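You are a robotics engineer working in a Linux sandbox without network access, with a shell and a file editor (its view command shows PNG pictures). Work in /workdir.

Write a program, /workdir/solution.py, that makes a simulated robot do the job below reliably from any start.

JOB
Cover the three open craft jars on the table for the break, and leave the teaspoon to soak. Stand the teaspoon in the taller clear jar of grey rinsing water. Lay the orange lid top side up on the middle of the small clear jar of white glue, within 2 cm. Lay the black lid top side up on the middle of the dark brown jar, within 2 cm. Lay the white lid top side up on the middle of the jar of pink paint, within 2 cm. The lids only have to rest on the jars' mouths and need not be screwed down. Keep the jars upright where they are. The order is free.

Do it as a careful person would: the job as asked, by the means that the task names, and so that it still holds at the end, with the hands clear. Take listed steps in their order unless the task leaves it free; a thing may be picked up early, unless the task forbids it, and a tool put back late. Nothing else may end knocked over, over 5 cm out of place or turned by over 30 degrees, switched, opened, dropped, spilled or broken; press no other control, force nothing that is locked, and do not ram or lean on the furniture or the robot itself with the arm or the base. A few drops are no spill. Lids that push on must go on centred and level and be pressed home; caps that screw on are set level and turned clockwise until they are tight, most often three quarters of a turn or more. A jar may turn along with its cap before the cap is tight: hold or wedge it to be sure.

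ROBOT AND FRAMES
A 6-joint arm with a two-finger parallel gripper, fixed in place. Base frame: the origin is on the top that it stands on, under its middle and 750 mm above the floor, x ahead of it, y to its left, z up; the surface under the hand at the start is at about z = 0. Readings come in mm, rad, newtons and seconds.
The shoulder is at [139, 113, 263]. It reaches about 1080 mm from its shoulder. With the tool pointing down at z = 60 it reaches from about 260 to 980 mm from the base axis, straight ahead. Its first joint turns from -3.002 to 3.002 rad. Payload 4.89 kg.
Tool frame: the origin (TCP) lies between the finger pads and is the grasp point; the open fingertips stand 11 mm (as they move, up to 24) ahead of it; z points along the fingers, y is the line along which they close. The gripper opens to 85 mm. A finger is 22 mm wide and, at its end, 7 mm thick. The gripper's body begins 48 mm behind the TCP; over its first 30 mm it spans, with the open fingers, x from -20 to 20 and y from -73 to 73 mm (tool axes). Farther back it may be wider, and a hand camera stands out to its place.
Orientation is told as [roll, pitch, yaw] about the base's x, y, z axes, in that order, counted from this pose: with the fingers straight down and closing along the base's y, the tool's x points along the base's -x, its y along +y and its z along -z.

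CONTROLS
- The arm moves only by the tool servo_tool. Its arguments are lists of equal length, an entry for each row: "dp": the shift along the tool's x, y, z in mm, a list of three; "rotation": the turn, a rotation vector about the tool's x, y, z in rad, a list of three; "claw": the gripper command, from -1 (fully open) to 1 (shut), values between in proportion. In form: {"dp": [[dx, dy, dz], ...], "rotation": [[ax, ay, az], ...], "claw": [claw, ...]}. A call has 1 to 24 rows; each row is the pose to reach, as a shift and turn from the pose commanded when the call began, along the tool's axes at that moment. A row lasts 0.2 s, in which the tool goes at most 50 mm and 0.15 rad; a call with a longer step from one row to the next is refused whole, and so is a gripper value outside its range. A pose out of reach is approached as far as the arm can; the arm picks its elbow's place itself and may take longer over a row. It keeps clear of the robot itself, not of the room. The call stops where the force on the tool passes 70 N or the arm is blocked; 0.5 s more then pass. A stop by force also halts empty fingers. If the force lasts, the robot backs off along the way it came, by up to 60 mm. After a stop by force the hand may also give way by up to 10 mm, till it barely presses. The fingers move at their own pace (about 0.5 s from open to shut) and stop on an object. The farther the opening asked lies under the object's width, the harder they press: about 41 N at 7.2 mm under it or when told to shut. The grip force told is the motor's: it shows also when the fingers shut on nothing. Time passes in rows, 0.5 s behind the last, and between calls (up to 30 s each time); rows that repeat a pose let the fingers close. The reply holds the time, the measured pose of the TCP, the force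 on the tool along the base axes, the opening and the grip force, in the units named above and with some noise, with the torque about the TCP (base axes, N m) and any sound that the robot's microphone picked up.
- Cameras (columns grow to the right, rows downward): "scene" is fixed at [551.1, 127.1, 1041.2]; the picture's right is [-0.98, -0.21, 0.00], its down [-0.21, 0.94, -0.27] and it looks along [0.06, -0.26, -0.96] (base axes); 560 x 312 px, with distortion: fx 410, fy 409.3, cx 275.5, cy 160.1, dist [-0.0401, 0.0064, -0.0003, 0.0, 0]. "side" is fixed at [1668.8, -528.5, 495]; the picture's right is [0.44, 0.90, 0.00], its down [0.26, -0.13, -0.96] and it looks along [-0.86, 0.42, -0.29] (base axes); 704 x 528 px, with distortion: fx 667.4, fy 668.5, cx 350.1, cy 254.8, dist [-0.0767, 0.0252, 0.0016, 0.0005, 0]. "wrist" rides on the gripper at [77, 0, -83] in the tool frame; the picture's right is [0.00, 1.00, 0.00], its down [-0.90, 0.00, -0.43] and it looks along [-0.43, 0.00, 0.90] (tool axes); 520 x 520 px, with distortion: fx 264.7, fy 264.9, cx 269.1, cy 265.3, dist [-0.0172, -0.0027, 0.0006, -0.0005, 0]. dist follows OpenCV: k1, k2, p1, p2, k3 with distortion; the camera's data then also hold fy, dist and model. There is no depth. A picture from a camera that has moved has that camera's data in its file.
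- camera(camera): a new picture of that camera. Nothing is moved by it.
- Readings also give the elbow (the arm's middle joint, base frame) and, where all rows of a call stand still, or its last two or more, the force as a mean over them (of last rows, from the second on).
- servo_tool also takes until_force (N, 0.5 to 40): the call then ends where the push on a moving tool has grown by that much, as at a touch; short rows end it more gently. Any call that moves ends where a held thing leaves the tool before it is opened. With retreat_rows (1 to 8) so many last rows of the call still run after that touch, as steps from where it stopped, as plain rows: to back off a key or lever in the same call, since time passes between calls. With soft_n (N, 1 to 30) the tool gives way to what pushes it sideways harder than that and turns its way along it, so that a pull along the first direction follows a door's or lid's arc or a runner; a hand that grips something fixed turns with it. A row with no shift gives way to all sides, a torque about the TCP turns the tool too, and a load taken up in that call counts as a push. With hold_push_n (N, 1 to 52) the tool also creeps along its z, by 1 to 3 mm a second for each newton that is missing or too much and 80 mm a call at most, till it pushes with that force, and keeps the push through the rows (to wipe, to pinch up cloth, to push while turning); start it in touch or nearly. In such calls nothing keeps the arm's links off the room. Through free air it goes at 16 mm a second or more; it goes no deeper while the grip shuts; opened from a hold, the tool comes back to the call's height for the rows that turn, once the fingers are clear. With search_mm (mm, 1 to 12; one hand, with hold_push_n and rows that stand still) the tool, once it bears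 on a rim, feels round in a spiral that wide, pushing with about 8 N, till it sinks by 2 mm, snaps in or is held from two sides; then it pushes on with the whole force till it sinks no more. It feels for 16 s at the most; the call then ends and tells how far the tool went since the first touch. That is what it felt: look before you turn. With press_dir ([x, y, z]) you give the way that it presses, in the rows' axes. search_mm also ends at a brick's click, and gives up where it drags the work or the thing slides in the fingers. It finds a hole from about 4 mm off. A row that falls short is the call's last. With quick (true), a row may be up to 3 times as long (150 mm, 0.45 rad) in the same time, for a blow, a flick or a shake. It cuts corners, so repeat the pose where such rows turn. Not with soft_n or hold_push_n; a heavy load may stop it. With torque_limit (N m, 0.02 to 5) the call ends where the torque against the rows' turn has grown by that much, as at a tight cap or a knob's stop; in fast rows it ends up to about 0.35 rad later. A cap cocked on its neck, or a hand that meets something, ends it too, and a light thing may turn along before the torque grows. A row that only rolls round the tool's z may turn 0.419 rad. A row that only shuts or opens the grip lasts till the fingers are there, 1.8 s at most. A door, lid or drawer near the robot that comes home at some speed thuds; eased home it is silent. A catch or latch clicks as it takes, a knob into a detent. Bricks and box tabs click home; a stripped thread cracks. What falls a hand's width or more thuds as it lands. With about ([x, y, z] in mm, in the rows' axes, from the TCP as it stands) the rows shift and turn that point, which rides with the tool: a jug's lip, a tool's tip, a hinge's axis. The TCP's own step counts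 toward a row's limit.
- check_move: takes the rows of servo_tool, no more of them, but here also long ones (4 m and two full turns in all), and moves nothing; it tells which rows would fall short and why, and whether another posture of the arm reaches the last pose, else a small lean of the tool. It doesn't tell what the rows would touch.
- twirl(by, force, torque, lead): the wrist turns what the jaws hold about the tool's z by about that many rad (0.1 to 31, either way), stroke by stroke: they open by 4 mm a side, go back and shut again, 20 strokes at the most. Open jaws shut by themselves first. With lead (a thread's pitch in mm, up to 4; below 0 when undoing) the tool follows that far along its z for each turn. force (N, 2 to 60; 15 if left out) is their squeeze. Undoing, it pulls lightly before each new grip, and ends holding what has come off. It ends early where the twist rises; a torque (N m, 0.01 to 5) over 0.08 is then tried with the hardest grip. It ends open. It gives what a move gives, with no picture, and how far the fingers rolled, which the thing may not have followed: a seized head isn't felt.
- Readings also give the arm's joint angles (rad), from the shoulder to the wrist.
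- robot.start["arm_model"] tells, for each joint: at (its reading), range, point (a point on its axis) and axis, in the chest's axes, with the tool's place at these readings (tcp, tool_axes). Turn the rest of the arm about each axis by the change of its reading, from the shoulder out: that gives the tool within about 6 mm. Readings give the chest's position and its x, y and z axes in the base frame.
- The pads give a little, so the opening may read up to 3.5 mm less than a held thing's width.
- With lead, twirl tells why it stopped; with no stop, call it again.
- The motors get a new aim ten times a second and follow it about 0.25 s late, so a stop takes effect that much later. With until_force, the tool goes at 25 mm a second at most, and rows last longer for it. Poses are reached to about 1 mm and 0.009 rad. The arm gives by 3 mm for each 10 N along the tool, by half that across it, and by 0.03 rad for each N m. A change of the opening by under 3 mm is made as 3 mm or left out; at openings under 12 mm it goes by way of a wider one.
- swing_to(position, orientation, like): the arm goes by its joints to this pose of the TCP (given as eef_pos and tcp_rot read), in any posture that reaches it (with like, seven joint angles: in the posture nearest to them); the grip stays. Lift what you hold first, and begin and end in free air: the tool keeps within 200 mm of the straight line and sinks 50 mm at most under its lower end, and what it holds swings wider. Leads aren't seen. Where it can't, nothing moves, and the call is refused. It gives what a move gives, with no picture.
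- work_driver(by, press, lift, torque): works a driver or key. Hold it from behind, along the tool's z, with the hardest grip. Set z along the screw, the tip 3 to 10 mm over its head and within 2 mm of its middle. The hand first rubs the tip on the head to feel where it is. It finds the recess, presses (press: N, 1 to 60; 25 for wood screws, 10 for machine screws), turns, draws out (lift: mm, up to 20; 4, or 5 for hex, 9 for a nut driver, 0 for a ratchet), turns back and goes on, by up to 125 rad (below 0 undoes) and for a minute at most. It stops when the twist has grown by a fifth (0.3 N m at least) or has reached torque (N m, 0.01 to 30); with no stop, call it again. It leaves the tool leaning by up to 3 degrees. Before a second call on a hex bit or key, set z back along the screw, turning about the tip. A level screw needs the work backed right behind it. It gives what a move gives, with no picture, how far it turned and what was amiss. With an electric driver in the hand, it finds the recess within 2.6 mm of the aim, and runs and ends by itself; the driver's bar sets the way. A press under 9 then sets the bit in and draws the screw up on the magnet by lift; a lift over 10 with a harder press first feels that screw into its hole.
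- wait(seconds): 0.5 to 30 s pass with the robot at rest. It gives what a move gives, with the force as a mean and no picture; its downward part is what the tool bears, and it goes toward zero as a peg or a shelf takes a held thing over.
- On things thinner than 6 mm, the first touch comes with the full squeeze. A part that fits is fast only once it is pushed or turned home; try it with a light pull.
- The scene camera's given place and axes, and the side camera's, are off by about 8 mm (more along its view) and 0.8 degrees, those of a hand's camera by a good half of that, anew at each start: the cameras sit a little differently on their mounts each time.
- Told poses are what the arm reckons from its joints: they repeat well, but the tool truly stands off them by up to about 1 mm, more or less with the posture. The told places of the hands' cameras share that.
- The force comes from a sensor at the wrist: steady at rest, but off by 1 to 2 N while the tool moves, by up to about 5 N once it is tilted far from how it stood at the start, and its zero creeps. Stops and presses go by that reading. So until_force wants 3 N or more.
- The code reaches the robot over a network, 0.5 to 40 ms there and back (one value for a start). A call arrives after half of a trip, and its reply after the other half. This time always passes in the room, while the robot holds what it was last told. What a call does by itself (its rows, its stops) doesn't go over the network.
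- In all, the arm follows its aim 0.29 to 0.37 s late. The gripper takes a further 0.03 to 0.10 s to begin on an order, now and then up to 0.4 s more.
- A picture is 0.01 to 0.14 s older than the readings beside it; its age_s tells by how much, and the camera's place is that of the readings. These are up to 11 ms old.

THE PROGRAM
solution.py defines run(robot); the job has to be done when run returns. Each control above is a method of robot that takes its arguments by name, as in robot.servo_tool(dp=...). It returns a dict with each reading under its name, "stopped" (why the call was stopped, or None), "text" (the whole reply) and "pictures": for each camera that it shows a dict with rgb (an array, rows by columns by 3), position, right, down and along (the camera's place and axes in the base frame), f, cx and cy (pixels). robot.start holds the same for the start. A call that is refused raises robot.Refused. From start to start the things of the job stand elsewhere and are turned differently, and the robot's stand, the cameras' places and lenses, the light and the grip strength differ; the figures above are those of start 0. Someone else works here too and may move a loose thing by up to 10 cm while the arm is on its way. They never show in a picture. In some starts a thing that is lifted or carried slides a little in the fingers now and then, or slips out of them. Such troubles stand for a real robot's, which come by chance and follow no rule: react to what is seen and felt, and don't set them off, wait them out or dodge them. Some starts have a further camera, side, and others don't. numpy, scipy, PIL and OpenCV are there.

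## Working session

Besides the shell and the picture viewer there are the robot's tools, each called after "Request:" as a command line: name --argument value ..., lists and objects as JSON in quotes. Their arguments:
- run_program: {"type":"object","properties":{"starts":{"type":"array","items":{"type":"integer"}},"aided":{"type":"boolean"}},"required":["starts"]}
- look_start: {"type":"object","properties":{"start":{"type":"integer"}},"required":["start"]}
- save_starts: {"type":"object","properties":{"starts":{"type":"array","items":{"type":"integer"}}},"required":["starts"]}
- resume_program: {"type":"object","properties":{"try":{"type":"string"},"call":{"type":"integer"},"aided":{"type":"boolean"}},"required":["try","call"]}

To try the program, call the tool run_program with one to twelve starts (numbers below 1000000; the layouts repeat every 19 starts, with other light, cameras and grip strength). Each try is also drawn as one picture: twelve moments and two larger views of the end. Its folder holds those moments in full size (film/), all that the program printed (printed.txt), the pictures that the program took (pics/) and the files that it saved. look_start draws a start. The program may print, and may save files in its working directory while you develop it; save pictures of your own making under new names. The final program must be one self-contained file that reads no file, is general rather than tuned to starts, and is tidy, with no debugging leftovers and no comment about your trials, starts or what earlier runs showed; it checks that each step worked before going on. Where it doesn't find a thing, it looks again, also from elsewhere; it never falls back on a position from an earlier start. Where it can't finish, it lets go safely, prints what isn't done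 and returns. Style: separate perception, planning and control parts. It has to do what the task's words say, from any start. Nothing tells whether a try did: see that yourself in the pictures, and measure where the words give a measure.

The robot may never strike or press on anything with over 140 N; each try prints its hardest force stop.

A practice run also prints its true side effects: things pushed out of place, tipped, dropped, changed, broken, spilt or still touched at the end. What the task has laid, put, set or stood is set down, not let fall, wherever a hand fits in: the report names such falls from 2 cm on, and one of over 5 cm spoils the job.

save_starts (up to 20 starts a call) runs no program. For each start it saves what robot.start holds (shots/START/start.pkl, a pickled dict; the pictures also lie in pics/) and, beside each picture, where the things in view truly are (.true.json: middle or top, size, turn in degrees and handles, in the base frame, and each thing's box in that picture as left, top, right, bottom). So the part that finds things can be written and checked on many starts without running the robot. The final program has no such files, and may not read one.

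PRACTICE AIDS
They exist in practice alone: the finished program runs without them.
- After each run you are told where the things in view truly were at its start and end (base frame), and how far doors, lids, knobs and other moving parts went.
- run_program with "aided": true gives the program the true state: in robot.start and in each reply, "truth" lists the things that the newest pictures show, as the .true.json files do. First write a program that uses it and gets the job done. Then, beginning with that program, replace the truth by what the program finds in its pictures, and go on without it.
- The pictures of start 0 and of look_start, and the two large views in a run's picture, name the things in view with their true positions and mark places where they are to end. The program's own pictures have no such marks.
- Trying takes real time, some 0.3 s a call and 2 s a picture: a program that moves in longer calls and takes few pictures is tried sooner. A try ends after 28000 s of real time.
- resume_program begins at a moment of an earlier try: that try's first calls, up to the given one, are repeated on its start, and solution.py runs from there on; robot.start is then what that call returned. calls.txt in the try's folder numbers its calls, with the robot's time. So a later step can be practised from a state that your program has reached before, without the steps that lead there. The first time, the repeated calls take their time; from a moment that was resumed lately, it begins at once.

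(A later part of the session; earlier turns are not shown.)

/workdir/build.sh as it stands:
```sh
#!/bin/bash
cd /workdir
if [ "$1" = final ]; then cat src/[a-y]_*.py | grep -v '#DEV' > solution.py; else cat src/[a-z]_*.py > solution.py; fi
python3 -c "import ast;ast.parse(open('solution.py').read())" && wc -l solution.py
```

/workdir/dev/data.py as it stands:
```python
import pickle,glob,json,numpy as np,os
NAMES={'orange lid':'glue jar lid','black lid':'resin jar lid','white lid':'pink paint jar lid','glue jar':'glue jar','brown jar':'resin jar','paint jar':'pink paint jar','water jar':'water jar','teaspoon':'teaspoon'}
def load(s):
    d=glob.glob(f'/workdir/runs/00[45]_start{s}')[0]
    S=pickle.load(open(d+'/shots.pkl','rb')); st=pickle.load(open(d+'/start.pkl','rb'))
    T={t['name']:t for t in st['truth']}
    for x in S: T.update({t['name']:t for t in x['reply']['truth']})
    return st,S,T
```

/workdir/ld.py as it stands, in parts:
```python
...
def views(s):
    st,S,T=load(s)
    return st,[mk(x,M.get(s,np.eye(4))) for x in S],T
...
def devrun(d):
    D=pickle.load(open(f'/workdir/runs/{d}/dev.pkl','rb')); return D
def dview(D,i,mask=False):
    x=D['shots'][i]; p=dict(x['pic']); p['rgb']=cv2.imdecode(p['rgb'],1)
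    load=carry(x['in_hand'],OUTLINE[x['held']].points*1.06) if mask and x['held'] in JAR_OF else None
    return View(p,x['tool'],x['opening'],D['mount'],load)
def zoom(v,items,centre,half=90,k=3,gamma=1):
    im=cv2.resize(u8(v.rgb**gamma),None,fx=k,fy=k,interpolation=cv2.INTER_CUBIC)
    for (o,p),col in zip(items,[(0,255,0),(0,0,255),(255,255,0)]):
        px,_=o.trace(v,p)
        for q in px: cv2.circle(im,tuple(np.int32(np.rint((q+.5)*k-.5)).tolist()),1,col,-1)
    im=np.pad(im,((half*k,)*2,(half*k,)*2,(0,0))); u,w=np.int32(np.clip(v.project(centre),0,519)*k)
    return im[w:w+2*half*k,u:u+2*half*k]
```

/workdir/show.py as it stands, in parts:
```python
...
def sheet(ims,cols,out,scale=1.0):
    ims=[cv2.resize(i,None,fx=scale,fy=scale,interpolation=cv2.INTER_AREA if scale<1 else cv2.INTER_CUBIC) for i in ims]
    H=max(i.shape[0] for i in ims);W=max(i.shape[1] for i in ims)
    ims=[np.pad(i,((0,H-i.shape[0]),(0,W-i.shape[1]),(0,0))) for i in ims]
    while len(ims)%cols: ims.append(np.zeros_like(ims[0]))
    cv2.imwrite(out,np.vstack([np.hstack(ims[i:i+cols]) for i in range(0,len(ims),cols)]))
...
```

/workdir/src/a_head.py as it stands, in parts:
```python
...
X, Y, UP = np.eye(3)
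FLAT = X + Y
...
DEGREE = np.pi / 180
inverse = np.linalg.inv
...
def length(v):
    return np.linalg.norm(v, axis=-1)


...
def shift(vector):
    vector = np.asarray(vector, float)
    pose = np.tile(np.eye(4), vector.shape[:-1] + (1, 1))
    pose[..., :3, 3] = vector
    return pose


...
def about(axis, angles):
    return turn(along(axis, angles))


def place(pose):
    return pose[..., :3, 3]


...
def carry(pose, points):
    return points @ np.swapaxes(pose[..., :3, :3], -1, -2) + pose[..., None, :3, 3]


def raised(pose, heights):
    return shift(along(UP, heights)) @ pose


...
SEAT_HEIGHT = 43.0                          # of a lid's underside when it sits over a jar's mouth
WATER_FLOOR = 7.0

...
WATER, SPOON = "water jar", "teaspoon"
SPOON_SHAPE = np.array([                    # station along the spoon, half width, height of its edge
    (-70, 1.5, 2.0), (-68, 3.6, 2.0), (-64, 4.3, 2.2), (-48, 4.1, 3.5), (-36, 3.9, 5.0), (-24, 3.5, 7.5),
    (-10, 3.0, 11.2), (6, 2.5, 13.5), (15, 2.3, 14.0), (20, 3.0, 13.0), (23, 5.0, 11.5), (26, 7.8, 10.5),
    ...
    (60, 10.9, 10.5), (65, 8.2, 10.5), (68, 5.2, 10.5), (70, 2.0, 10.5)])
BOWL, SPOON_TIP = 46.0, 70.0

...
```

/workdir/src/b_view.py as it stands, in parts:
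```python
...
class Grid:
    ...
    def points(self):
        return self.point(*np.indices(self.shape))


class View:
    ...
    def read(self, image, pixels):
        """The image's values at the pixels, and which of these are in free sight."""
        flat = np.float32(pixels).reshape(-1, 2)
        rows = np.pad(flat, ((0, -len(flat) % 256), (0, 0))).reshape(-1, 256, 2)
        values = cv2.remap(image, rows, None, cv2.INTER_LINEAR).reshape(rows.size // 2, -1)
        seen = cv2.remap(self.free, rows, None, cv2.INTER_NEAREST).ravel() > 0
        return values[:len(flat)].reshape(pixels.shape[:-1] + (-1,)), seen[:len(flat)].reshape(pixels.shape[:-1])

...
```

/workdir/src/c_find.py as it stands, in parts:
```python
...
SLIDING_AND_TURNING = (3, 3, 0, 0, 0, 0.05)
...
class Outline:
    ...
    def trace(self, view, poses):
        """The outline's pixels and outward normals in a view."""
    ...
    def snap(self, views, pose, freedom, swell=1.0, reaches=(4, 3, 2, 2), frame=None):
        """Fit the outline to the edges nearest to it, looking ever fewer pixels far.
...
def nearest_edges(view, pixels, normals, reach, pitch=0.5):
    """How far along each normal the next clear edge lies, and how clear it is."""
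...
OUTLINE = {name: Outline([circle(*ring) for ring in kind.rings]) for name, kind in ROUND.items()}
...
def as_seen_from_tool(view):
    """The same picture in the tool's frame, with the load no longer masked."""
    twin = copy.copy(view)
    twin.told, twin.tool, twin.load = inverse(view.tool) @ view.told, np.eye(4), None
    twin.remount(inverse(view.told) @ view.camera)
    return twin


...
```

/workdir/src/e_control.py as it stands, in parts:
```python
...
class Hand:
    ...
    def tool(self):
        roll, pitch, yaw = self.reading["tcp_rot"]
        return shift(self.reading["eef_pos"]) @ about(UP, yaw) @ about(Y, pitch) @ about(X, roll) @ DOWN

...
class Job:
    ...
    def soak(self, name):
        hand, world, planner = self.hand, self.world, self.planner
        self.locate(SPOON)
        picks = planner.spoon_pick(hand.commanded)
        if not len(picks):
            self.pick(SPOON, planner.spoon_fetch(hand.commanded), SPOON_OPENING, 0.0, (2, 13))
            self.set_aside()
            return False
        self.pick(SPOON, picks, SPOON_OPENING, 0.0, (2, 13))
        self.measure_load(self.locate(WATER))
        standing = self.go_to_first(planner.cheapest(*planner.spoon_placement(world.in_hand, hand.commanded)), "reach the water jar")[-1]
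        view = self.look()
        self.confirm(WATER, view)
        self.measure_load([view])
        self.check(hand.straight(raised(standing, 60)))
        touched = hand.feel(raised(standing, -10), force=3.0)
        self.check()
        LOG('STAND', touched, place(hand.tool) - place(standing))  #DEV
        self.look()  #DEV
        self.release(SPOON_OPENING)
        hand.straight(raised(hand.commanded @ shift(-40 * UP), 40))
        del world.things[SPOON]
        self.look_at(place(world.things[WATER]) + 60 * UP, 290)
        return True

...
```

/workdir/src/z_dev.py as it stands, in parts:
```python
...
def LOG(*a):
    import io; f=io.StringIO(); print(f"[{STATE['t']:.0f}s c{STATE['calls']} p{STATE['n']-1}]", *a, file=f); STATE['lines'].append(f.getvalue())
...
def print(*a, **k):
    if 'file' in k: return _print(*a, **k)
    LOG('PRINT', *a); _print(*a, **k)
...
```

```bash
cd /workdir; for s in 0 1; do awk '/RESULT white/{f=1} f' runs/008_start$s/log.txt | grep -v found | cut -c1-230; done; cat > t10.py <<'EOF'
from ld import *
ims=[]
for d in ('008_start0','008_start1'):
    D=devrun(d); S=D['shots']; n=len(S)
    for i in (n-6,n-4,n-2,n-1):
        v=dview(D,i); x=S[min(i+2,n-3)] if i<n-4 else S[min(i+1,n-3)]
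        im=zoom(v,[(OUTLINE[SPOON],v.tool@x['in_hand'])] if S[i]['held'] else [],place(v.tool@shift([40,0,60])),115,2); ims.append(im)
sheet(ims,4,'view/s.png')
EOF
python3 t10.py
```

```text
[186s c166 p37] RESULT white lid True
[191s c171 p39] close teaspoon [921.2  56.5   7. ] slope 0.0 score 0.74 ERR [0.2 1.5 0. ] tilt 0
[203s c177 p40] confirm teaspoon [920.9  56.5   7. ] slope 0.0 score 0.72 ERR [-0.1  1.5  0. ] tilt 0
[208s c179 p40] grip teaspoon 7.9 40.4 [-0.1 -0.3  0.2] [0.0, 0.3, -2.0]
[215s c185 p42] close water jar [ 637.7 -234.7   40. ] slope 0.0 score 0.69 ERR [-0.3  2.3  0. ] tilt 0
[215s c185 p42] in hand change [-1.6  0.9 10.1] [-0.2  1.6  0.3]
[215s c185 p42] held teaspoon [ 600.6 -166.4  150.8] slope 36.3 score 0.70 ERR [  0.6   2.6 -10.2] tilt 38
[217s c188 p43] confirm water jar [ 637.7 -234.8   40. ] slope 0.0 score 0.59 ERR [-0.3  2.2  0. ] tilt 0
[217s c188 p43] in hand change [ 0.   0.2 -0.1] [0.  0.7 0. ]
[217s c188 p43] held teaspoon [ 652.5 -220.9  163.1] slope 61.5 score 0.71 ERR [ 3.5  6.1 -8.9] tilt 64
[223s c190 p43] STAND None [  0.3  -0.3 -10.1]
[224s c192 p44] TRUTH moved teaspoon [648.0, -226.0, 66.0] {'name': 'teaspoon', 'centre': [647.0, -228.0, 59.0], 'size': [140.0, 29.0, 14.0], 'yaw': -136.0, 'tilt': 53, 'foot_top_z': [-2.0, 119.0], 'handles': [[656.0, -220.0, 74.0
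[230s c198 p46] RESULT teaspoon True
[230s c198 p46] END cpu 19
[152s c133 p34] RESULT white lid True
[158s c138 p36] close teaspoon [975.1  31.8   7. ] slope 0.0 score 0.78 ERR [ 1.1 -1.2  0. ] tilt 0
[168s c143 p37] confirm teaspoon [975.9  33.3   7. ] slope 0.0 score 0.80 ERR [1.9 0.3 0. ] tilt 0
[172s c145 p37] grip teaspoon 6.3 32.8 [-0.2  0.6  0.2] [-0.5, -0.2, -0.4]
[188s c157 p39] close teaspoon [759.2  33.    7. ] slope 0.0 score 0.61 ERR [1.2 1.  0. ] tilt 0
[198s c163 p40] confirm teaspoon [758.3  31.5   7. ] slope 0.0 score 0.77 ERR [ 0.3 -0.5  0. ] tilt 0
[203s c165 p40] grip teaspoon 8.0 34.6 [ 0.3 -0.4 -0.2] [0.8, 1.7, 0.5]
[210s c171 p42] close water jar [ 529.9 -276.1   40. ] slope 0.0 score 0.68 ERR [-1.1 -0.1  0. ] tilt 0
[210s c171 p42] in hand change [-1.6  0.9  3. ] [ 0.  -1.7  0.1]
[210s c171 p42] held teaspoon [ 493.2 -344.4  157.4] slope 39.7 score 0.58 ERR [-0.8 -0.4 -4.6] tilt 39
[213s c174 p43] confirm water jar [ 530.4 -276.    40. ] slope 0.0 score 0.59 ERR [-0.6 -0.   0. ] tilt 0
[213s c174 p43] in hand change [ 0.4 -0.3 -2.2] [-0.  -0.3  0. ]
[213s c174 p43] held teaspoon [ 515.6 -284.2  167.2] slope 68.4 score 0.47 ERR [-1.4 -1.2 -2.8] tilt 67
[219s c176 p43] STAND stopped in row 18: the force on the tool changed by as much as was asked; the commanded pose now lies on the row's line, as far along as the tool got [-0.7  0.2 -7.9]
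[220s c178 p44] TRUTH moved teaspoon [517.0, -282.0, 67.0] {'name': 'teaspoon', 'centre': [519.0, -280.0, 59.0], 'size': [140.0, 29.0, 14.0], 'yaw': 28.0, 'tilt': 53, 'foot_top_z': [-1.0, 119.0], 'handles': [[508.0, -285.0, 74.0]]
[226s c184 p46] RESULT teaspoon True
[226s c184 p46] END cpu 19
```

View /workdir/view/s.png

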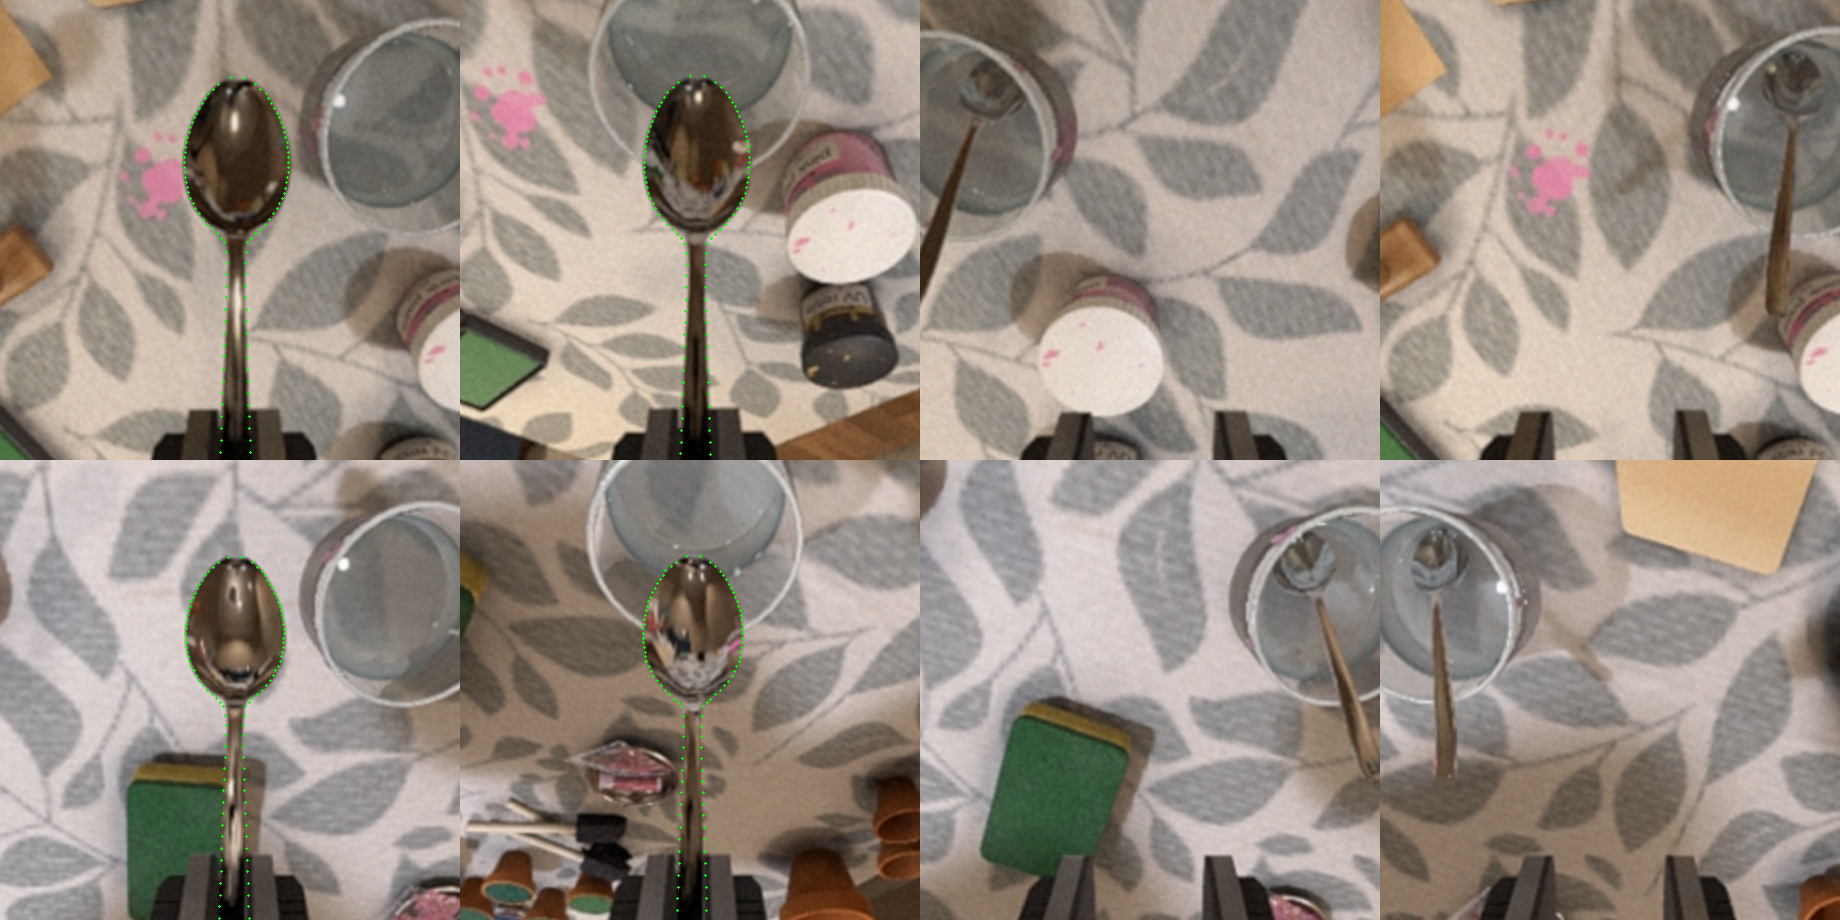

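View /workdir/runs/008_start1/film.png

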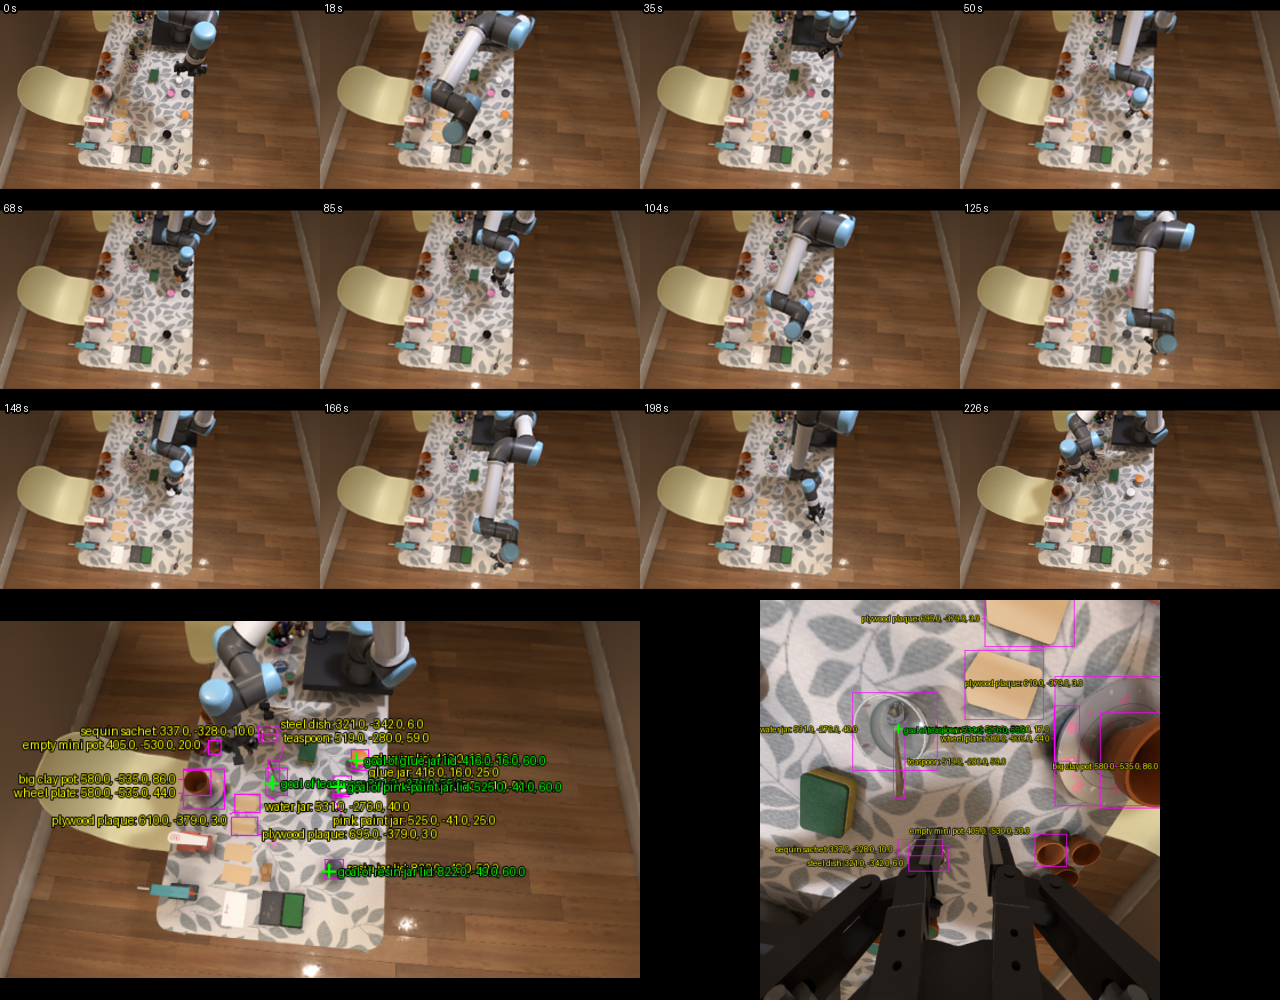

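```bash
cd /workdir; cat > t9.py <<'EOF'
from ld import *
o=OUTLINE[SPOON]; st=o.points[:len(o.points)//2,0]; G=[]
for d in ('008_start0','008_start1'):
    D=devrun(d); S=D['shots']
    h=[i for i,s in enumerate(S) if s['held']==SPOON][0]
    for i in (h,h+1):
        v=as_seen_from_tool(dview(D,i)); e=S[h]['in_hand']
        p=o.snap([v],e,(2,1,0.01,0,0,0.01),swell=1)
        px,n=o.trace(v,p); g,w=nearest_edges(v,px,n,4); g=g*length(carry(p,o.points)-place(v.camera))/v.lens[0,0]; g[w<.5]=np.nan
        G.append((g[:len(st)]+g[::-1][:len(st)])/2); print(place(inverse(e)@p))
print([(float(a),round(float(b),1)) for a,b in zip(st,np.nanmedian(G,0)) if b==b])
G=[]
for s in range(19,38):
    _,V,T=views(s); t=T['teaspoon']; P=shift(np.array(t['centre'])*FLAT)@about(UP,t['yaw']*DEGREE); v=[v for v in V if v.tag=='teaspoon'][0]
    p=o.snap([v],P,SLIDING_AND_TURNING); px,n=o.trace(v,p); g,w=nearest_edges(v,px,n,2.5); g=g*length(carry(p,o.points)-place(v.camera))/v.lens[0,0]; g[w<.5]=np.nan
    G.append((g[:len(st)]+g[::-1][:len(st)])/2)
print([(float(a),round(float(b),1)) for a,b in zip(st,np.nanmedian(G,0)) if b==b][::2])
EOF
python3 t9.py 2>/dev/null
```

```text
[-0.17 -1.07  0.  ]
[ 0.01 -0.95 -0.  ]
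[-2.22 -1.04 -0.  ]
[-2.19 -0.91 -0.  ]
[(-70.0, -0.3), (-13.0, -0.2), (-10.0, -0.6), (-7.0, -0.8), (-4.0, -0.4), (-1.0, -0.6), (2.0, -0.5), (5.0, -0.8), (8.0, -1.1), (11.0, -0.5), (14.0, -0.3), (17.0, -0.6), (20.0, -0.7), (21.5, -1.2), (23.0, -1.7), (24.5, -1.5), (26.0, -1.4), (27.5, -0.9), (29.0, -0.8), (30.5, -0.7), (32.0, -0.5), (33.5, -0.6), (35.0, -0.6), (36.5, -0.4), (38.0, -0.3), (39.5, -0.4), (41.0, -0.3), (42.5, -0.1), (44.0, -0.2), (45.5, -0.3), (47.0, -0.3), (48.5, -0.5), (50.0, -0.5), (51.5, -0.5), (53.0, -0.6), (54.5, -0.6), (56.0, -0.6), (57.5, -0.6), (59.0, -0.6), (60.5, -0.6), (62.0, -0.6), (63.5, -0.7), (65.0, -0.7), (66.5, -0.5), (68.0, -0.6), (70.0, -1.5)]
[(-70.0, -0.3), (-64.0, -0.0), (-58.0, 0.3), (-52.0, -0.5), (-46.0, -0.6), (-40.0, -0.4), (-34.0, -0.4), (-28.0, -0.6), (-22.0, -0.8), (-16.0, -0.9), (-10.0, -0.8), (-4.0, -0.7), (2.0, -0.6), (8.0, -0.8), (14.0, -0.3), (20.0, -0.7), (23.0, 0.1), (26.0, -1.3), (29.0, -0.8), (32.0, -0.5), (35.0, -0.6), (38.0, -0.3), (41.0, -0.2), (44.0, -0.2), (47.0, -0.2), (50.0, -0.4), (53.0, -0.5), (56.0, -0.6), (59.0, -0.6), (62.0, -0.6), (65.0, -0.9), (68.0, -0.9)]
```

```bash
cd /workdir; python3 - <<'EOF'
p='src/a_head.py'; s=open(p).read()
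a=s.index("    (-70, 1.5, 2.0)"); b=s.index("BOWL, SPOON_TIP")
s=s[:a]+'''    (-70, 1.3, 2.0), (-68, 3.4, 2.0), (-64, 4.2, 2.2), (-48, 3.7, 3.5), (-36, 3.4, 5.0), (-24, 2.8, 7.5),
    (-10, 2.3, 11.2), (6, 1.9, 13.5), (15, 1.8, 14.0), (20, 2.3, 13.0), (23, 3.2, 11.5), (26, 6.0, 10.5),
    (30, 9.8, 10.5), (35, 12.5, 10.5), (40, 13.8, 10.5), (45, 14.2, 10.5), (50, 13.5, 10.5), (55, 12.3, 10.5),
    (60, 10.2, 10.5), (65, 7.3, 10.5), (68, 3.8, 10.5), (70, 0.5, 10.5)])
'''+s[b:]
s=s.replace("WATER_FLOOR = 7.0","WATER_FLOOR = 4.0")
open(p,'w').write(s)
p='src/e_control.py'; s=open(p).read()
s=s.replace("raised(standing, -10)","raised(standing, -14)").replace("LOG('STAND', touched,","LOG('STAND', bool(touched),")
open(p,'w').write(s)
EOF
./build.sh
```

```text
1416 solution.py
```

Request:
run_program --starts '[3,4,5,6,7,8,11,15]' --aided true

```text
start 3: the program ran to its end; ended at 336 s after 285 calls; force stops 0; side effects: none; picture: runs/009_start3/film.png
truly, at the start (base frame, mm): teaspoon middle [644.0, -622.0, 7.0], turned -155.0 degrees; water jar middle [351.0, -561.0, 40.0], turned -148.0 degrees; glue jar lid middle [523.0, -424.0, 7.0], turned 45.0 degrees; glue jar middle [287.0, -400.0, 25.0], turned 0.0 degrees; resin jar lid middle [410.0, -311.0, 7.0], turned 45.0 degrees; resin jar middle [469.0, -487.0, 25.0], turned -128.0 degrees; pink paint jar lid middle [622.0, -509.0, 7.0], turned 45.0 degrees; pink paint jar middle [220.0, -271.0, 25.0], turned -34.0 degrees; sponge middle [152.0, -400.0, 16.0]
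truly, at the end (base frame, mm): teaspoon middle [362.0, -568.0, 59.0], turned 152.0 degrees; water jar middle [351.0, -561.0, 40.0], turned -148.0 degrees; glue jar lid middle [287.0, -401.0, 50.0], turned 11.0 degrees; glue jar middle [287.0, -401.0, 25.0], turned 0.0 degrees; resin jar lid middle [469.0, -487.0, 50.0], turned 55.0 degrees; resin jar middle [469.0, -487.0, 25.0], turned -128.0 degrees; pink paint jar lid middle [220.0, -270.0, 50.0], turned 130.0 degrees; pink paint jar middle [220.0, -270.0, 25.0], turned -34.0 degrees; rubber stamp middle [407.0, -795.0, 39.0], turned 135.0 degrees; sponge middle [152.0, -400.0, 16.0]; plywood plaque middle [223.0, -760.0, 3.0], turned 45.0 degrees; plywood plaque middle [163.0, -699.0, 3.0], turned 45.0 degrees; ink pad middle [534.0, -831.0, 8.0], turned 135.0 degrees; mount card middle [286.0, -831.0, 1.0], turned 135.0 degrees; mount card middle [343.0, -880.0, 1.0], turned 129.0 degrees
truly, parts that move: punch lever turns from 0 (shut) to 18 (open) degrees: -0 at the start, -0 to -0 on the way, -0 at the end; glue trigger slides from 0 (shut) to 10 (open) mm: -0 at the start, -0 to -0 on the way, -0 at the end; glue gun power key slides from 0 (shut) to 3 (open) mm: -0 at the start, -0 to -0 on the way, -0 at the end
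teaspoon: the fingers missed the teaspoon
teaspoon: the teaspoon slipped out of the fingers

start 4: the program ran to its end; ended at 213 s after 179 calls; force stops 0; side effects: none; picture: runs/009_start4/film.png
truly, at the start (base frame, mm): teaspoon middle [940.0, -47.0, 7.0], turned -84.0 degrees; water jar middle [694.0, -222.0, 40.0], turned 32.0 degrees; glue jar lid middle [670.0, 70.0, 7.0], turned 90.0 degrees; glue jar middle [372.0, 68.0, 25.0], turned -33.0 degrees; resin jar lid middle [510.0, 70.0, 7.0], turned 90.0 degrees; resin jar middle [853.0, -87.0, 25.0], turned 107.0 degrees; pink paint jar lid middle [800.0, 80.0, 7.0], turned 90.0 degrees; pink paint jar middle [624.0, -55.0, 25.0], turned 46.0 degrees
truly, at the end (base frame, mm): teaspoon middle [699.0, -206.0, 61.0], turned -135.0 degrees; water jar middle [695.0, -220.0, 40.0], turned 32.0 degrees; glue jar lid middle [372.0, 67.0, 50.0], turned -151.0 degrees; glue jar middle [372.0, 67.0, 25.0], turned -33.0 degrees; resin jar lid middle [853.0, -87.0, 50.0], turned 81.0 degrees; resin jar middle [853.0, -87.0, 25.0], turned 107.0 degrees; pink paint jar lid middle [625.0, -55.0, 50.0], turned 80.0 degrees; pink paint jar middle [625.0, -55.0, 25.0], turned 46.0 degrees; rubber stamp middle [850.0, -275.0, 39.0], turned 180.0 degrees; plywood plaque middle [610.0, -379.0, 3.0], turned 90.0 degrees; sponge middle [390.0, -175.0, 16.0]; plywood plaque middle [695.0, -379.0, 3.0], turned 90.0 degrees; mount card middle [790.0, -385.0, 1.0], turned 180.0 degrees; mount card middle [865.0, -380.0, 1.0], turned 174.0 degrees; ink pad middle [965.0, -210.0, 8.0], turned 180.0 degrees; sequin sachet middle [337.0, -328.0, 10.0], turned 87.0 degrees
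truly, parts that move: wheel plate turns from 0 (shut) to 360 (open) degrees: -0 at the start, -0 to -0 on the way, -0 at the end; punch lever turns from 0 (shut) to 18 (open) degrees: -0 at the start, -0 to -0 on the way, -0 at the end; glue trigger slides from 0 (shut) to 10 (open) mm: -0 at the start, -0 to -0 on the way, -0 at the end; glue gun power key slides from 0 (shut) to 3 (open) mm: -0 at the start, -0 to -0 on the way, -0 at the end
teaspoon: the fingers missed the teaspoon

start 5: the program ran to its end; ended at 776 s after 695 calls; force stops 0; side effects: none; picture: runs/009_start5/film.png
truly, at the start (base frame, mm): teaspoon middle [958.0, -55.0, 7.0], turned -37.0 degrees; water jar middle [792.0, -189.0, 40.0], turned 3.0 degrees; glue jar lid middle [670.0, 70.0, 7.0], turned 90.0 degrees; glue jar middle [366.0, 25.0, 25.0], turned -107.0 degrees; resin jar lid middle [510.0, 70.0, 7.0], turned 90.0 degrees; resin jar middle [693.0, -84.0, 25.0], turned 89.0 degrees; pink paint jar lid middle [800.0, 80.0, 7.0], turned 90.0 degrees; pink paint jar middle [539.0, -21.0, 25.0], turned 39.0 degrees
truly, at the end (base frame, mm): teaspoon middle [797.0, -172.0, 62.0], turned -137.0 degrees; water jar middle [792.0, -189.0, 40.0], turned 3.0 degrees; glue jar lid middle [365.0, 24.0, 50.0], turned -140.0 degrees; glue jar middle [365.0, 24.0, 25.0], turned -107.0 degrees; resin jar lid middle [693.0, -84.0, 50.0], turned 99.0 degrees; resin jar middle [693.0, -84.0, 25.0], turned 89.0 degrees; pink paint jar lid middle [539.0, -21.0, 50.0], turned 90.0 degrees; pink paint jar middle [539.0, -21.0, 25.0], turned 39.0 degrees; sponge middle [390.0, -175.0, 16.0]; stopper middle [305.0, -322.0, 10.0], turned -147.0 degrees;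 sequin sachet middle [337.0, -328.0, 10.0], turned 87.0 degrees; glitter tube middle [313.0, -344.0, 8.0], turned -147.0 degrees; steel dish middle [321.0, -342.0, 6.0], turned 90.0 degrees; foam brush middle [229.0, -307.0, 13.0], turned 106.0 degrees; clay-filled pot middle [142.0, -300.0, 20.0], turned 90.0 degrees; foam brush middle [201.0, -326.0, 15.0], turned 94.0 degrees
truly, parts that move: wheel plate turns from 0 (shut) to 360 (open) degrees: -0 at the start, -0 to -0 on the way, -0 at the end; glue trigger slides from 0 (shut) to 10 (open) mm: -0 at the start, -0 to -0 on the way, -0 at the end; punch lever turns from 0 (shut) to 18 (open) degrees: -0 at the start, -0 to -0 on the way, -0 at the end; glue gun power key slides from 0 (shut) to 3 (open) mm: -0 at the start, -0 to -0 on the way, -0 at the end; hot glue stick slides from 0 (shut) to 40 (open) mm: 0 at the start, 0 to 0 on the way, 0 at the end
teaspoon: the teaspoon slipped out of the fingers
teaspoon: the teaspoon slipped out of the fingers
teaspoon: the teaspoon is nowhere to be seen
teaspoon: the teaspoon is nowhere to be seen
teaspoon: the teaspoon is nowhere to be seen
teaspoon: the teaspoon is nowhere to be seen

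start 6: the program ran to its end; ended at 207 s after 173 calls; force stops 0; side effects: none; picture: runs/009_start6/film.png
truly, at the start (base frame, mm): teaspoon middle [917.0, 65.0, 7.0], turned -76.0 degrees; water jar middle [634.0, -266.0, 40.0], turned 89.0 degrees; glue jar lid middle [620.0, 70.0, 7.0], turned 90.0 degrees; glue jar middle [457.0, -19.0, 25.0], turned 144.0 degrees; resin jar lid middle [460.0, 70.0, 7.0], turned 90.0 degrees; resin jar middle [760.0, -91.0, 25.0], turned -160.0 degrees; pink paint jar lid middle [750.0, 80.0, 7.0], turned 90.0 degrees; pink paint jar middle [545.0, -95.0, 25.0], turned -177.0 degrees
truly, at the end (base frame, mm): teaspoon middle [658.0, -260.0, 66.0], turned -166.0 degrees; water jar middle [634.0, -266.0, 40.0], turned 90.0 degrees; glue jar lid middle [457.0, -18.0, 50.0], turned 50.0 degrees; glue jar middle [457.0, -18.0, 25.0], turned 144.0 degrees; resin jar lid middle [759.0, -91.0, 50.0], turned 90.0 degrees; resin jar middle [759.0, -91.0, 25.0], turned -160.0 degrees; pink paint jar lid middle [544.0, -95.0, 50.0], turned 68.0 degrees; pink paint jar middle [544.0, -95.0, 25.0], turned -177.0 degrees; rubber stamp middle [800.0, -275.0, 39.0], turned 180.0 degrees; mount card middle [740.0, -385.0, 1.0], turned 180.0 degrees; plywood plaque middle [645.0, -379.0, 3.0], turned 90.0 degrees; mount card middle [815.0, -380.0, 1.0], turned 174.0 degrees; plywood plaque middle [560.0, -379.0, 3.0], turned 90.0 degrees; punch lever middle [720.0, -545.0, 69.0], turned to -0.0 degrees (shut 0.0, open 18.0); circle punch middle [720.0, -534.0, 31.0], turned 180.0 degrees; gift card middle [930.0, -370.0, 0.0], turned -180.0 degrees
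truly, parts that move: wheel plate turns from 0 (shut) to 360 (open) degrees: -0 at the start, -0 to -0 on the way, -0 at the end; glue trigger slides from 0 (shut) to 10 (open) mm: -0 at the start, -0 to -0 on the way, -0 at the end; glue gun power key slides from 0 (shut) to 3 (open) mm: -0 at the start, -0 to -0 on the way, -0 at the end; punch lever turns from 0 (shut) to 18 (open) degrees: -0 at the start, -0 to -0 on the way, -0 at the end
teaspoon: the teaspoon slipped out of the fingers

start 7: the program ran to its end; ended at 220 s after 179 calls; force stops 0; side effects: none; picture: runs/009_start7/film.png
truly, at the start (base frame, mm): teaspoon middle [721.0, -608.0, 7.0], turned 131.0 degrees; water jar middle [368.0, -561.0, 40.0], turned -36.0 degrees; glue jar lid middle [488.0, -389.0, 7.0], turned 45.0 degrees; glue jar middle [310.0, -328.0, 25.0], turned 29.0 degrees; resin jar lid middle [375.0, -276.0, 7.0], turned 45.0 degrees; resin jar middle [545.0, -607.0, 25.0], turned 108.0 degrees; pink paint jar lid middle [587.0, -474.0, 7.0], turned 45.0 degrees; pink paint jar middle [236.0, -239.0, 25.0], turned 150.0 degrees; big clay pot middle [-4.0, -753.0, 86.0], turned 45.0 degrees; plywood plaque middle [128.0, -664.0, 3.0], turned 45.0 degrees; sponge middle [117.0, -364.0, 16.0]; plywood plaque middle [188.0, -724.0, 3.0], turned 45.0 degrees; sequin sachet middle [-29.0, -435.0, 10.0], turned 42.0 degrees; wheel plate middle [-4.0, -753.0, 44.0], turned to -0.0 degrees (shut 0.0, open 360.0); steel dish middle [-50.0, -433.0, 6.0], turned 45.0 degrees; glitter tube middle [-57.0, -429.0, 8.0], turned 168.0 degrees
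truly, at the end (base frame, mm): teaspoon middle [378.0, -569.0, 59.0], turned 149.0 degrees; water jar middle [368.0, -561.0, 40.0], turned -36.0 degrees; glue jar lid middle [309.0, -328.0, 50.0], turned 20.0 degrees; glue jar middle [309.0, -328.0, 25.0], turned 29.0 degrees; resin jar lid middle [545.0, -608.0, 50.0], turned 55.0 degrees; resin jar middle [545.0, -608.0, 25.0], turned 108.0 degrees; pink paint jar lid middle [236.0, -239.0, 50.0], turned 140.0 degrees; pink paint jar middle [236.0, -239.0, 25.0], turned 150.0 degrees; rubber stamp middle [371.0, -760.0, 39.0], turned 135.0 degrees; ink pad middle [499.0, -795.0, 8.0], turned 135.0 degrees; mount card middle [251.0, -795.0, 1.0], turned 135.0 degrees; mount card middle [308.0, -845.0, 1.0], turned 129.0 degrees; plywood plaque middle [188.0, -724.0, 3.0], turned 45.0 degrees; gift card middle [396.0, -919.0, 0.0], turned 135.0 degrees; plywood plaque middle [128.0, -664.0, 3.0], turned 45.0 degrees; punch lever middle [124.0, -895.0, 69.0], turned to -0.0 degrees (shut 0.0, open 18.0)
truly, parts that move: wheel plate turns from 0 (shut) to 360 (open) degrees: -0 at the start, -0 to -0 on the way, -0 at the end; glue trigger slides from 0 (shut) to 10 (open) mm: -0 at the start, -0 to -0 on the way, -0 at the end; glue gun power key slides from 0 (shut) to 3 (open) mm: -0 at the start, -0 to -0 on the way, -0 at the end; punch lever turns from 0 (shut) to 18 (open) degrees: -0 at the start, -0 to -0 on the way, -0 at the end

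start 8: the program ran to its end; ended at 206 s after 177 calls; force stops 0; side effects: none; picture: runs/009_start8/film.png
truly, at the start (base frame, mm): teaspoon middle [566.0, -677.0, 7.0], turned 162.0 degrees; water jar middle [320.0, -569.0, 40.0], turned 147.0 degrees; glue jar lid middle [523.0, -424.0, 7.0], turned 45.0 degrees; glue jar middle [267.0, -257.0, 25.0], turned 105.0 degrees; resin jar lid middle [410.0, -311.0, 7.0], turned 45.0 degrees; resin jar middle [426.0, -529.0, 25.0], turned 144.0 degrees; pink paint jar lid middle [622.0, -509.0, 7.0], turned 45.0 degrees; pink paint jar middle [371.0, -405.0, 25.0], turned 71.0 degrees
truly, at the end (base frame, mm): teaspoon middle [330.0, -575.0, 59.0], turned 151.0 degrees; water jar middle [320.0, -569.0, 40.0], turned 147.0 degrees; glue jar lid middle [267.0, -256.0, 50.0], turned 140.0 degrees; glue jar middle [267.0, -256.0, 25.0], turned 105.0 degrees; resin jar lid middle [426.0, -528.0, 50.0], turned 35.0 degrees; resin jar middle [426.0, -528.0, 25.0], turned 145.0 degrees; pink paint jar lid middle [371.0, -406.0, 50.0], turned 36.0 degrees; pink paint jar middle [371.0, -406.0, 25.0], turned 71.0 degrees; rubber stamp middle [407.0, -795.0, 39.0], turned 135.0 degrees; plywood plaque middle [223.0, -760.0, 3.0], turned 45.0 degrees; mount card middle [286.0, -831.0, 1.0], turned 135.0 degrees; plywood plaque middle [163.0, -699.0, 3.0], turned 45.0 degrees; mount card middle [343.0, -880.0, 1.0], turned 129.0 degrees; ink pad middle [534.0, -831.0, 8.0], turned 135.0 degrees; big clay pot middle [32.0, -788.0, 86.0], turned 45.0 degrees; gift card middle [431.0, -955.0, 0.0], turned 135.0 degrees
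truly, parts that move: punch lever turns from 0 (shut) to 18 (open) degrees: -0 at the start, -0 to -0 on the way, -0 at the end

start 11: the program ran to its end; ended at 306 s after 263 calls; force stops 0; side effects: none; picture: runs/009_start11/film.png
truly, at the start (base frame, mm): teaspoon middle [-4.0, 941.0, 7.0], turned 178.0 degrees; water jar middle [195.0, 625.0, 40.0], turned -32.0 degrees; glue jar lid middle [-70.0, 620.0, 7.0], turned 180.0 degrees; glue jar middle [-89.0, 177.0, 25.0], turned 149.0 degrees; resin jar lid middle [-70.0, 460.0, 7.0], turned 180.0 degrees; resin jar middle [43.0, 827.0, 25.0], turned 87.0 degrees; pink paint jar lid middle [-80.0, 750.0, 7.0], turned 180.0 degrees; pink paint jar middle [81.0, 604.0, 25.0], turned -113.0 degrees; sponge middle [175.0, 340.0, 16.0]
truly, at the end (base frame, mm): teaspoon middle [218.0, 614.0, 69.0], turned 124.0 degrees; water jar middle [195.0, 625.0, 40.0], turned -32.0 degrees; glue jar lid middle [-89.0, 178.0, 50.0], turned 124.0 degrees; glue jar middle [-89.0, 178.0, 25.0], turned 149.0 degrees; resin jar lid middle [44.0, 827.0, 50.0], turned -85.0 degrees; resin jar middle [44.0, 827.0, 25.0], turned 87.0 degrees; pink paint jar lid middle [81.0, 605.0, 50.0], turned 161.0 degrees; pink paint jar middle [81.0, 605.0, 25.0], turned -112.0 degrees; plywood plaque middle [379.0, 560.0, 3.0], turned 180.0 degrees; plywood plaque middle [379.0, 645.0, 3.0], turned 180.0 degrees; mount card middle [385.0, 740.0, 1.0], turned -90.0 degrees; rubber stamp middle [275.0, 800.0, 39.0], turned -90.0 degrees; big clay pot middle [535.0, 530.0, 86.0], turned 180.0 degrees; wheel plate middle [535.0, 530.0, 44.0], turned to -0.0 degrees (shut 0.0, open 360.0); mount card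 middle [380.0, 815.0, 1.0], turned -96.0 degrees; punch lever middle [545.0, 720.0, 69.0], turned to -0.0 degrees (shut 0.0, open 18.0)
truly, parts that move: punch lever turns from 0 (shut) to 18 (open) degrees: -0 at the start, -0 to -0 on the way, -0 at the end; wheel plate turns from 0 (shut) to 360 (open) degrees: -0 at the start, -0 to -0 on the way, -0 at the end; punch pin slides from 0 (shut) to 7 (open) mm: -0 at the start, -0 to -0 on the way, -0 at the end
teaspoon: the teaspoon slipped out of the fingers
teaspoon: the teaspoon has been moved

start 15: the program ran to its end; ended at 236 s after 198 calls; force stops 0; side effects: none; picture: runs/009_start15/film.png
truly, at the start (base frame, mm): teaspoon middle [922.0, 68.0, 7.0], turned 133.0 degrees; water jar middle [549.0, -242.0, 40.0], turned -167.0 degrees; glue jar lid middle [670.0, 70.0, 7.0], turned 90.0 degrees; glue jar middle [221.0, -102.0, 25.0], turned -20.0 degrees; resin jar lid middle [510.0, 70.0, 7.0], turned 90.0 degrees; resin jar middle [674.0, -23.0, 25.0], turned -72.0 degrees; pink paint jar lid middle [800.0, 80.0, 7.0], turned 90.0 degrees; pink paint jar middle [542.0, -105.0, 25.0], turned 123.0 degrees
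truly, at the end (base frame, mm): teaspoon middle [559.0, -260.0, 63.0], turned 120.0 degrees; water jar middle [549.0, -242.0, 40.0], turned -167.0 degrees; glue jar lid middle [224.0, -104.0, 50.0], turned -10.0 degrees; glue jar middle [224.0, -104.0, 25.0], turned -20.0 degrees; resin jar lid middle [674.0, -22.0, 50.0], turned 98.0 degrees; resin jar middle [674.0, -22.0, 25.0], turned -72.0 degrees; pink paint jar lid middle [542.0, -105.0, 50.0], turned 76.0 degrees; pink paint jar middle [542.0, -105.0, 25.0], turned 123.0 degrees; plywood plaque middle [610.0, -379.0, 3.0], turned 90.0 degrees; plywood plaque middle [695.0, -379.0, 3.0], turned 90.0 degrees; rubber stamp middle [850.0, -275.0, 39.0], turned -180.0 degrees; mount card middle [790.0, -385.0, 1.0], turned -180.0 degrees; big clay pot middle [580.0, -535.0, 86.0], turned 90.0 degrees; sponge middle [390.0, -175.0, 16.0]; mount card middle [865.0, -380.0, 1.0], turned 174.0 degrees; wheel plate middle [580.0, -535.0, 44.0], turned to -0.0 degrees (shut 0.0, open 360.0)
truly, parts that move: wheel plate turns from 0 (shut) to 360 (open) degrees: -0 at the start, -0 to -0 on the way, -0 at the end
```

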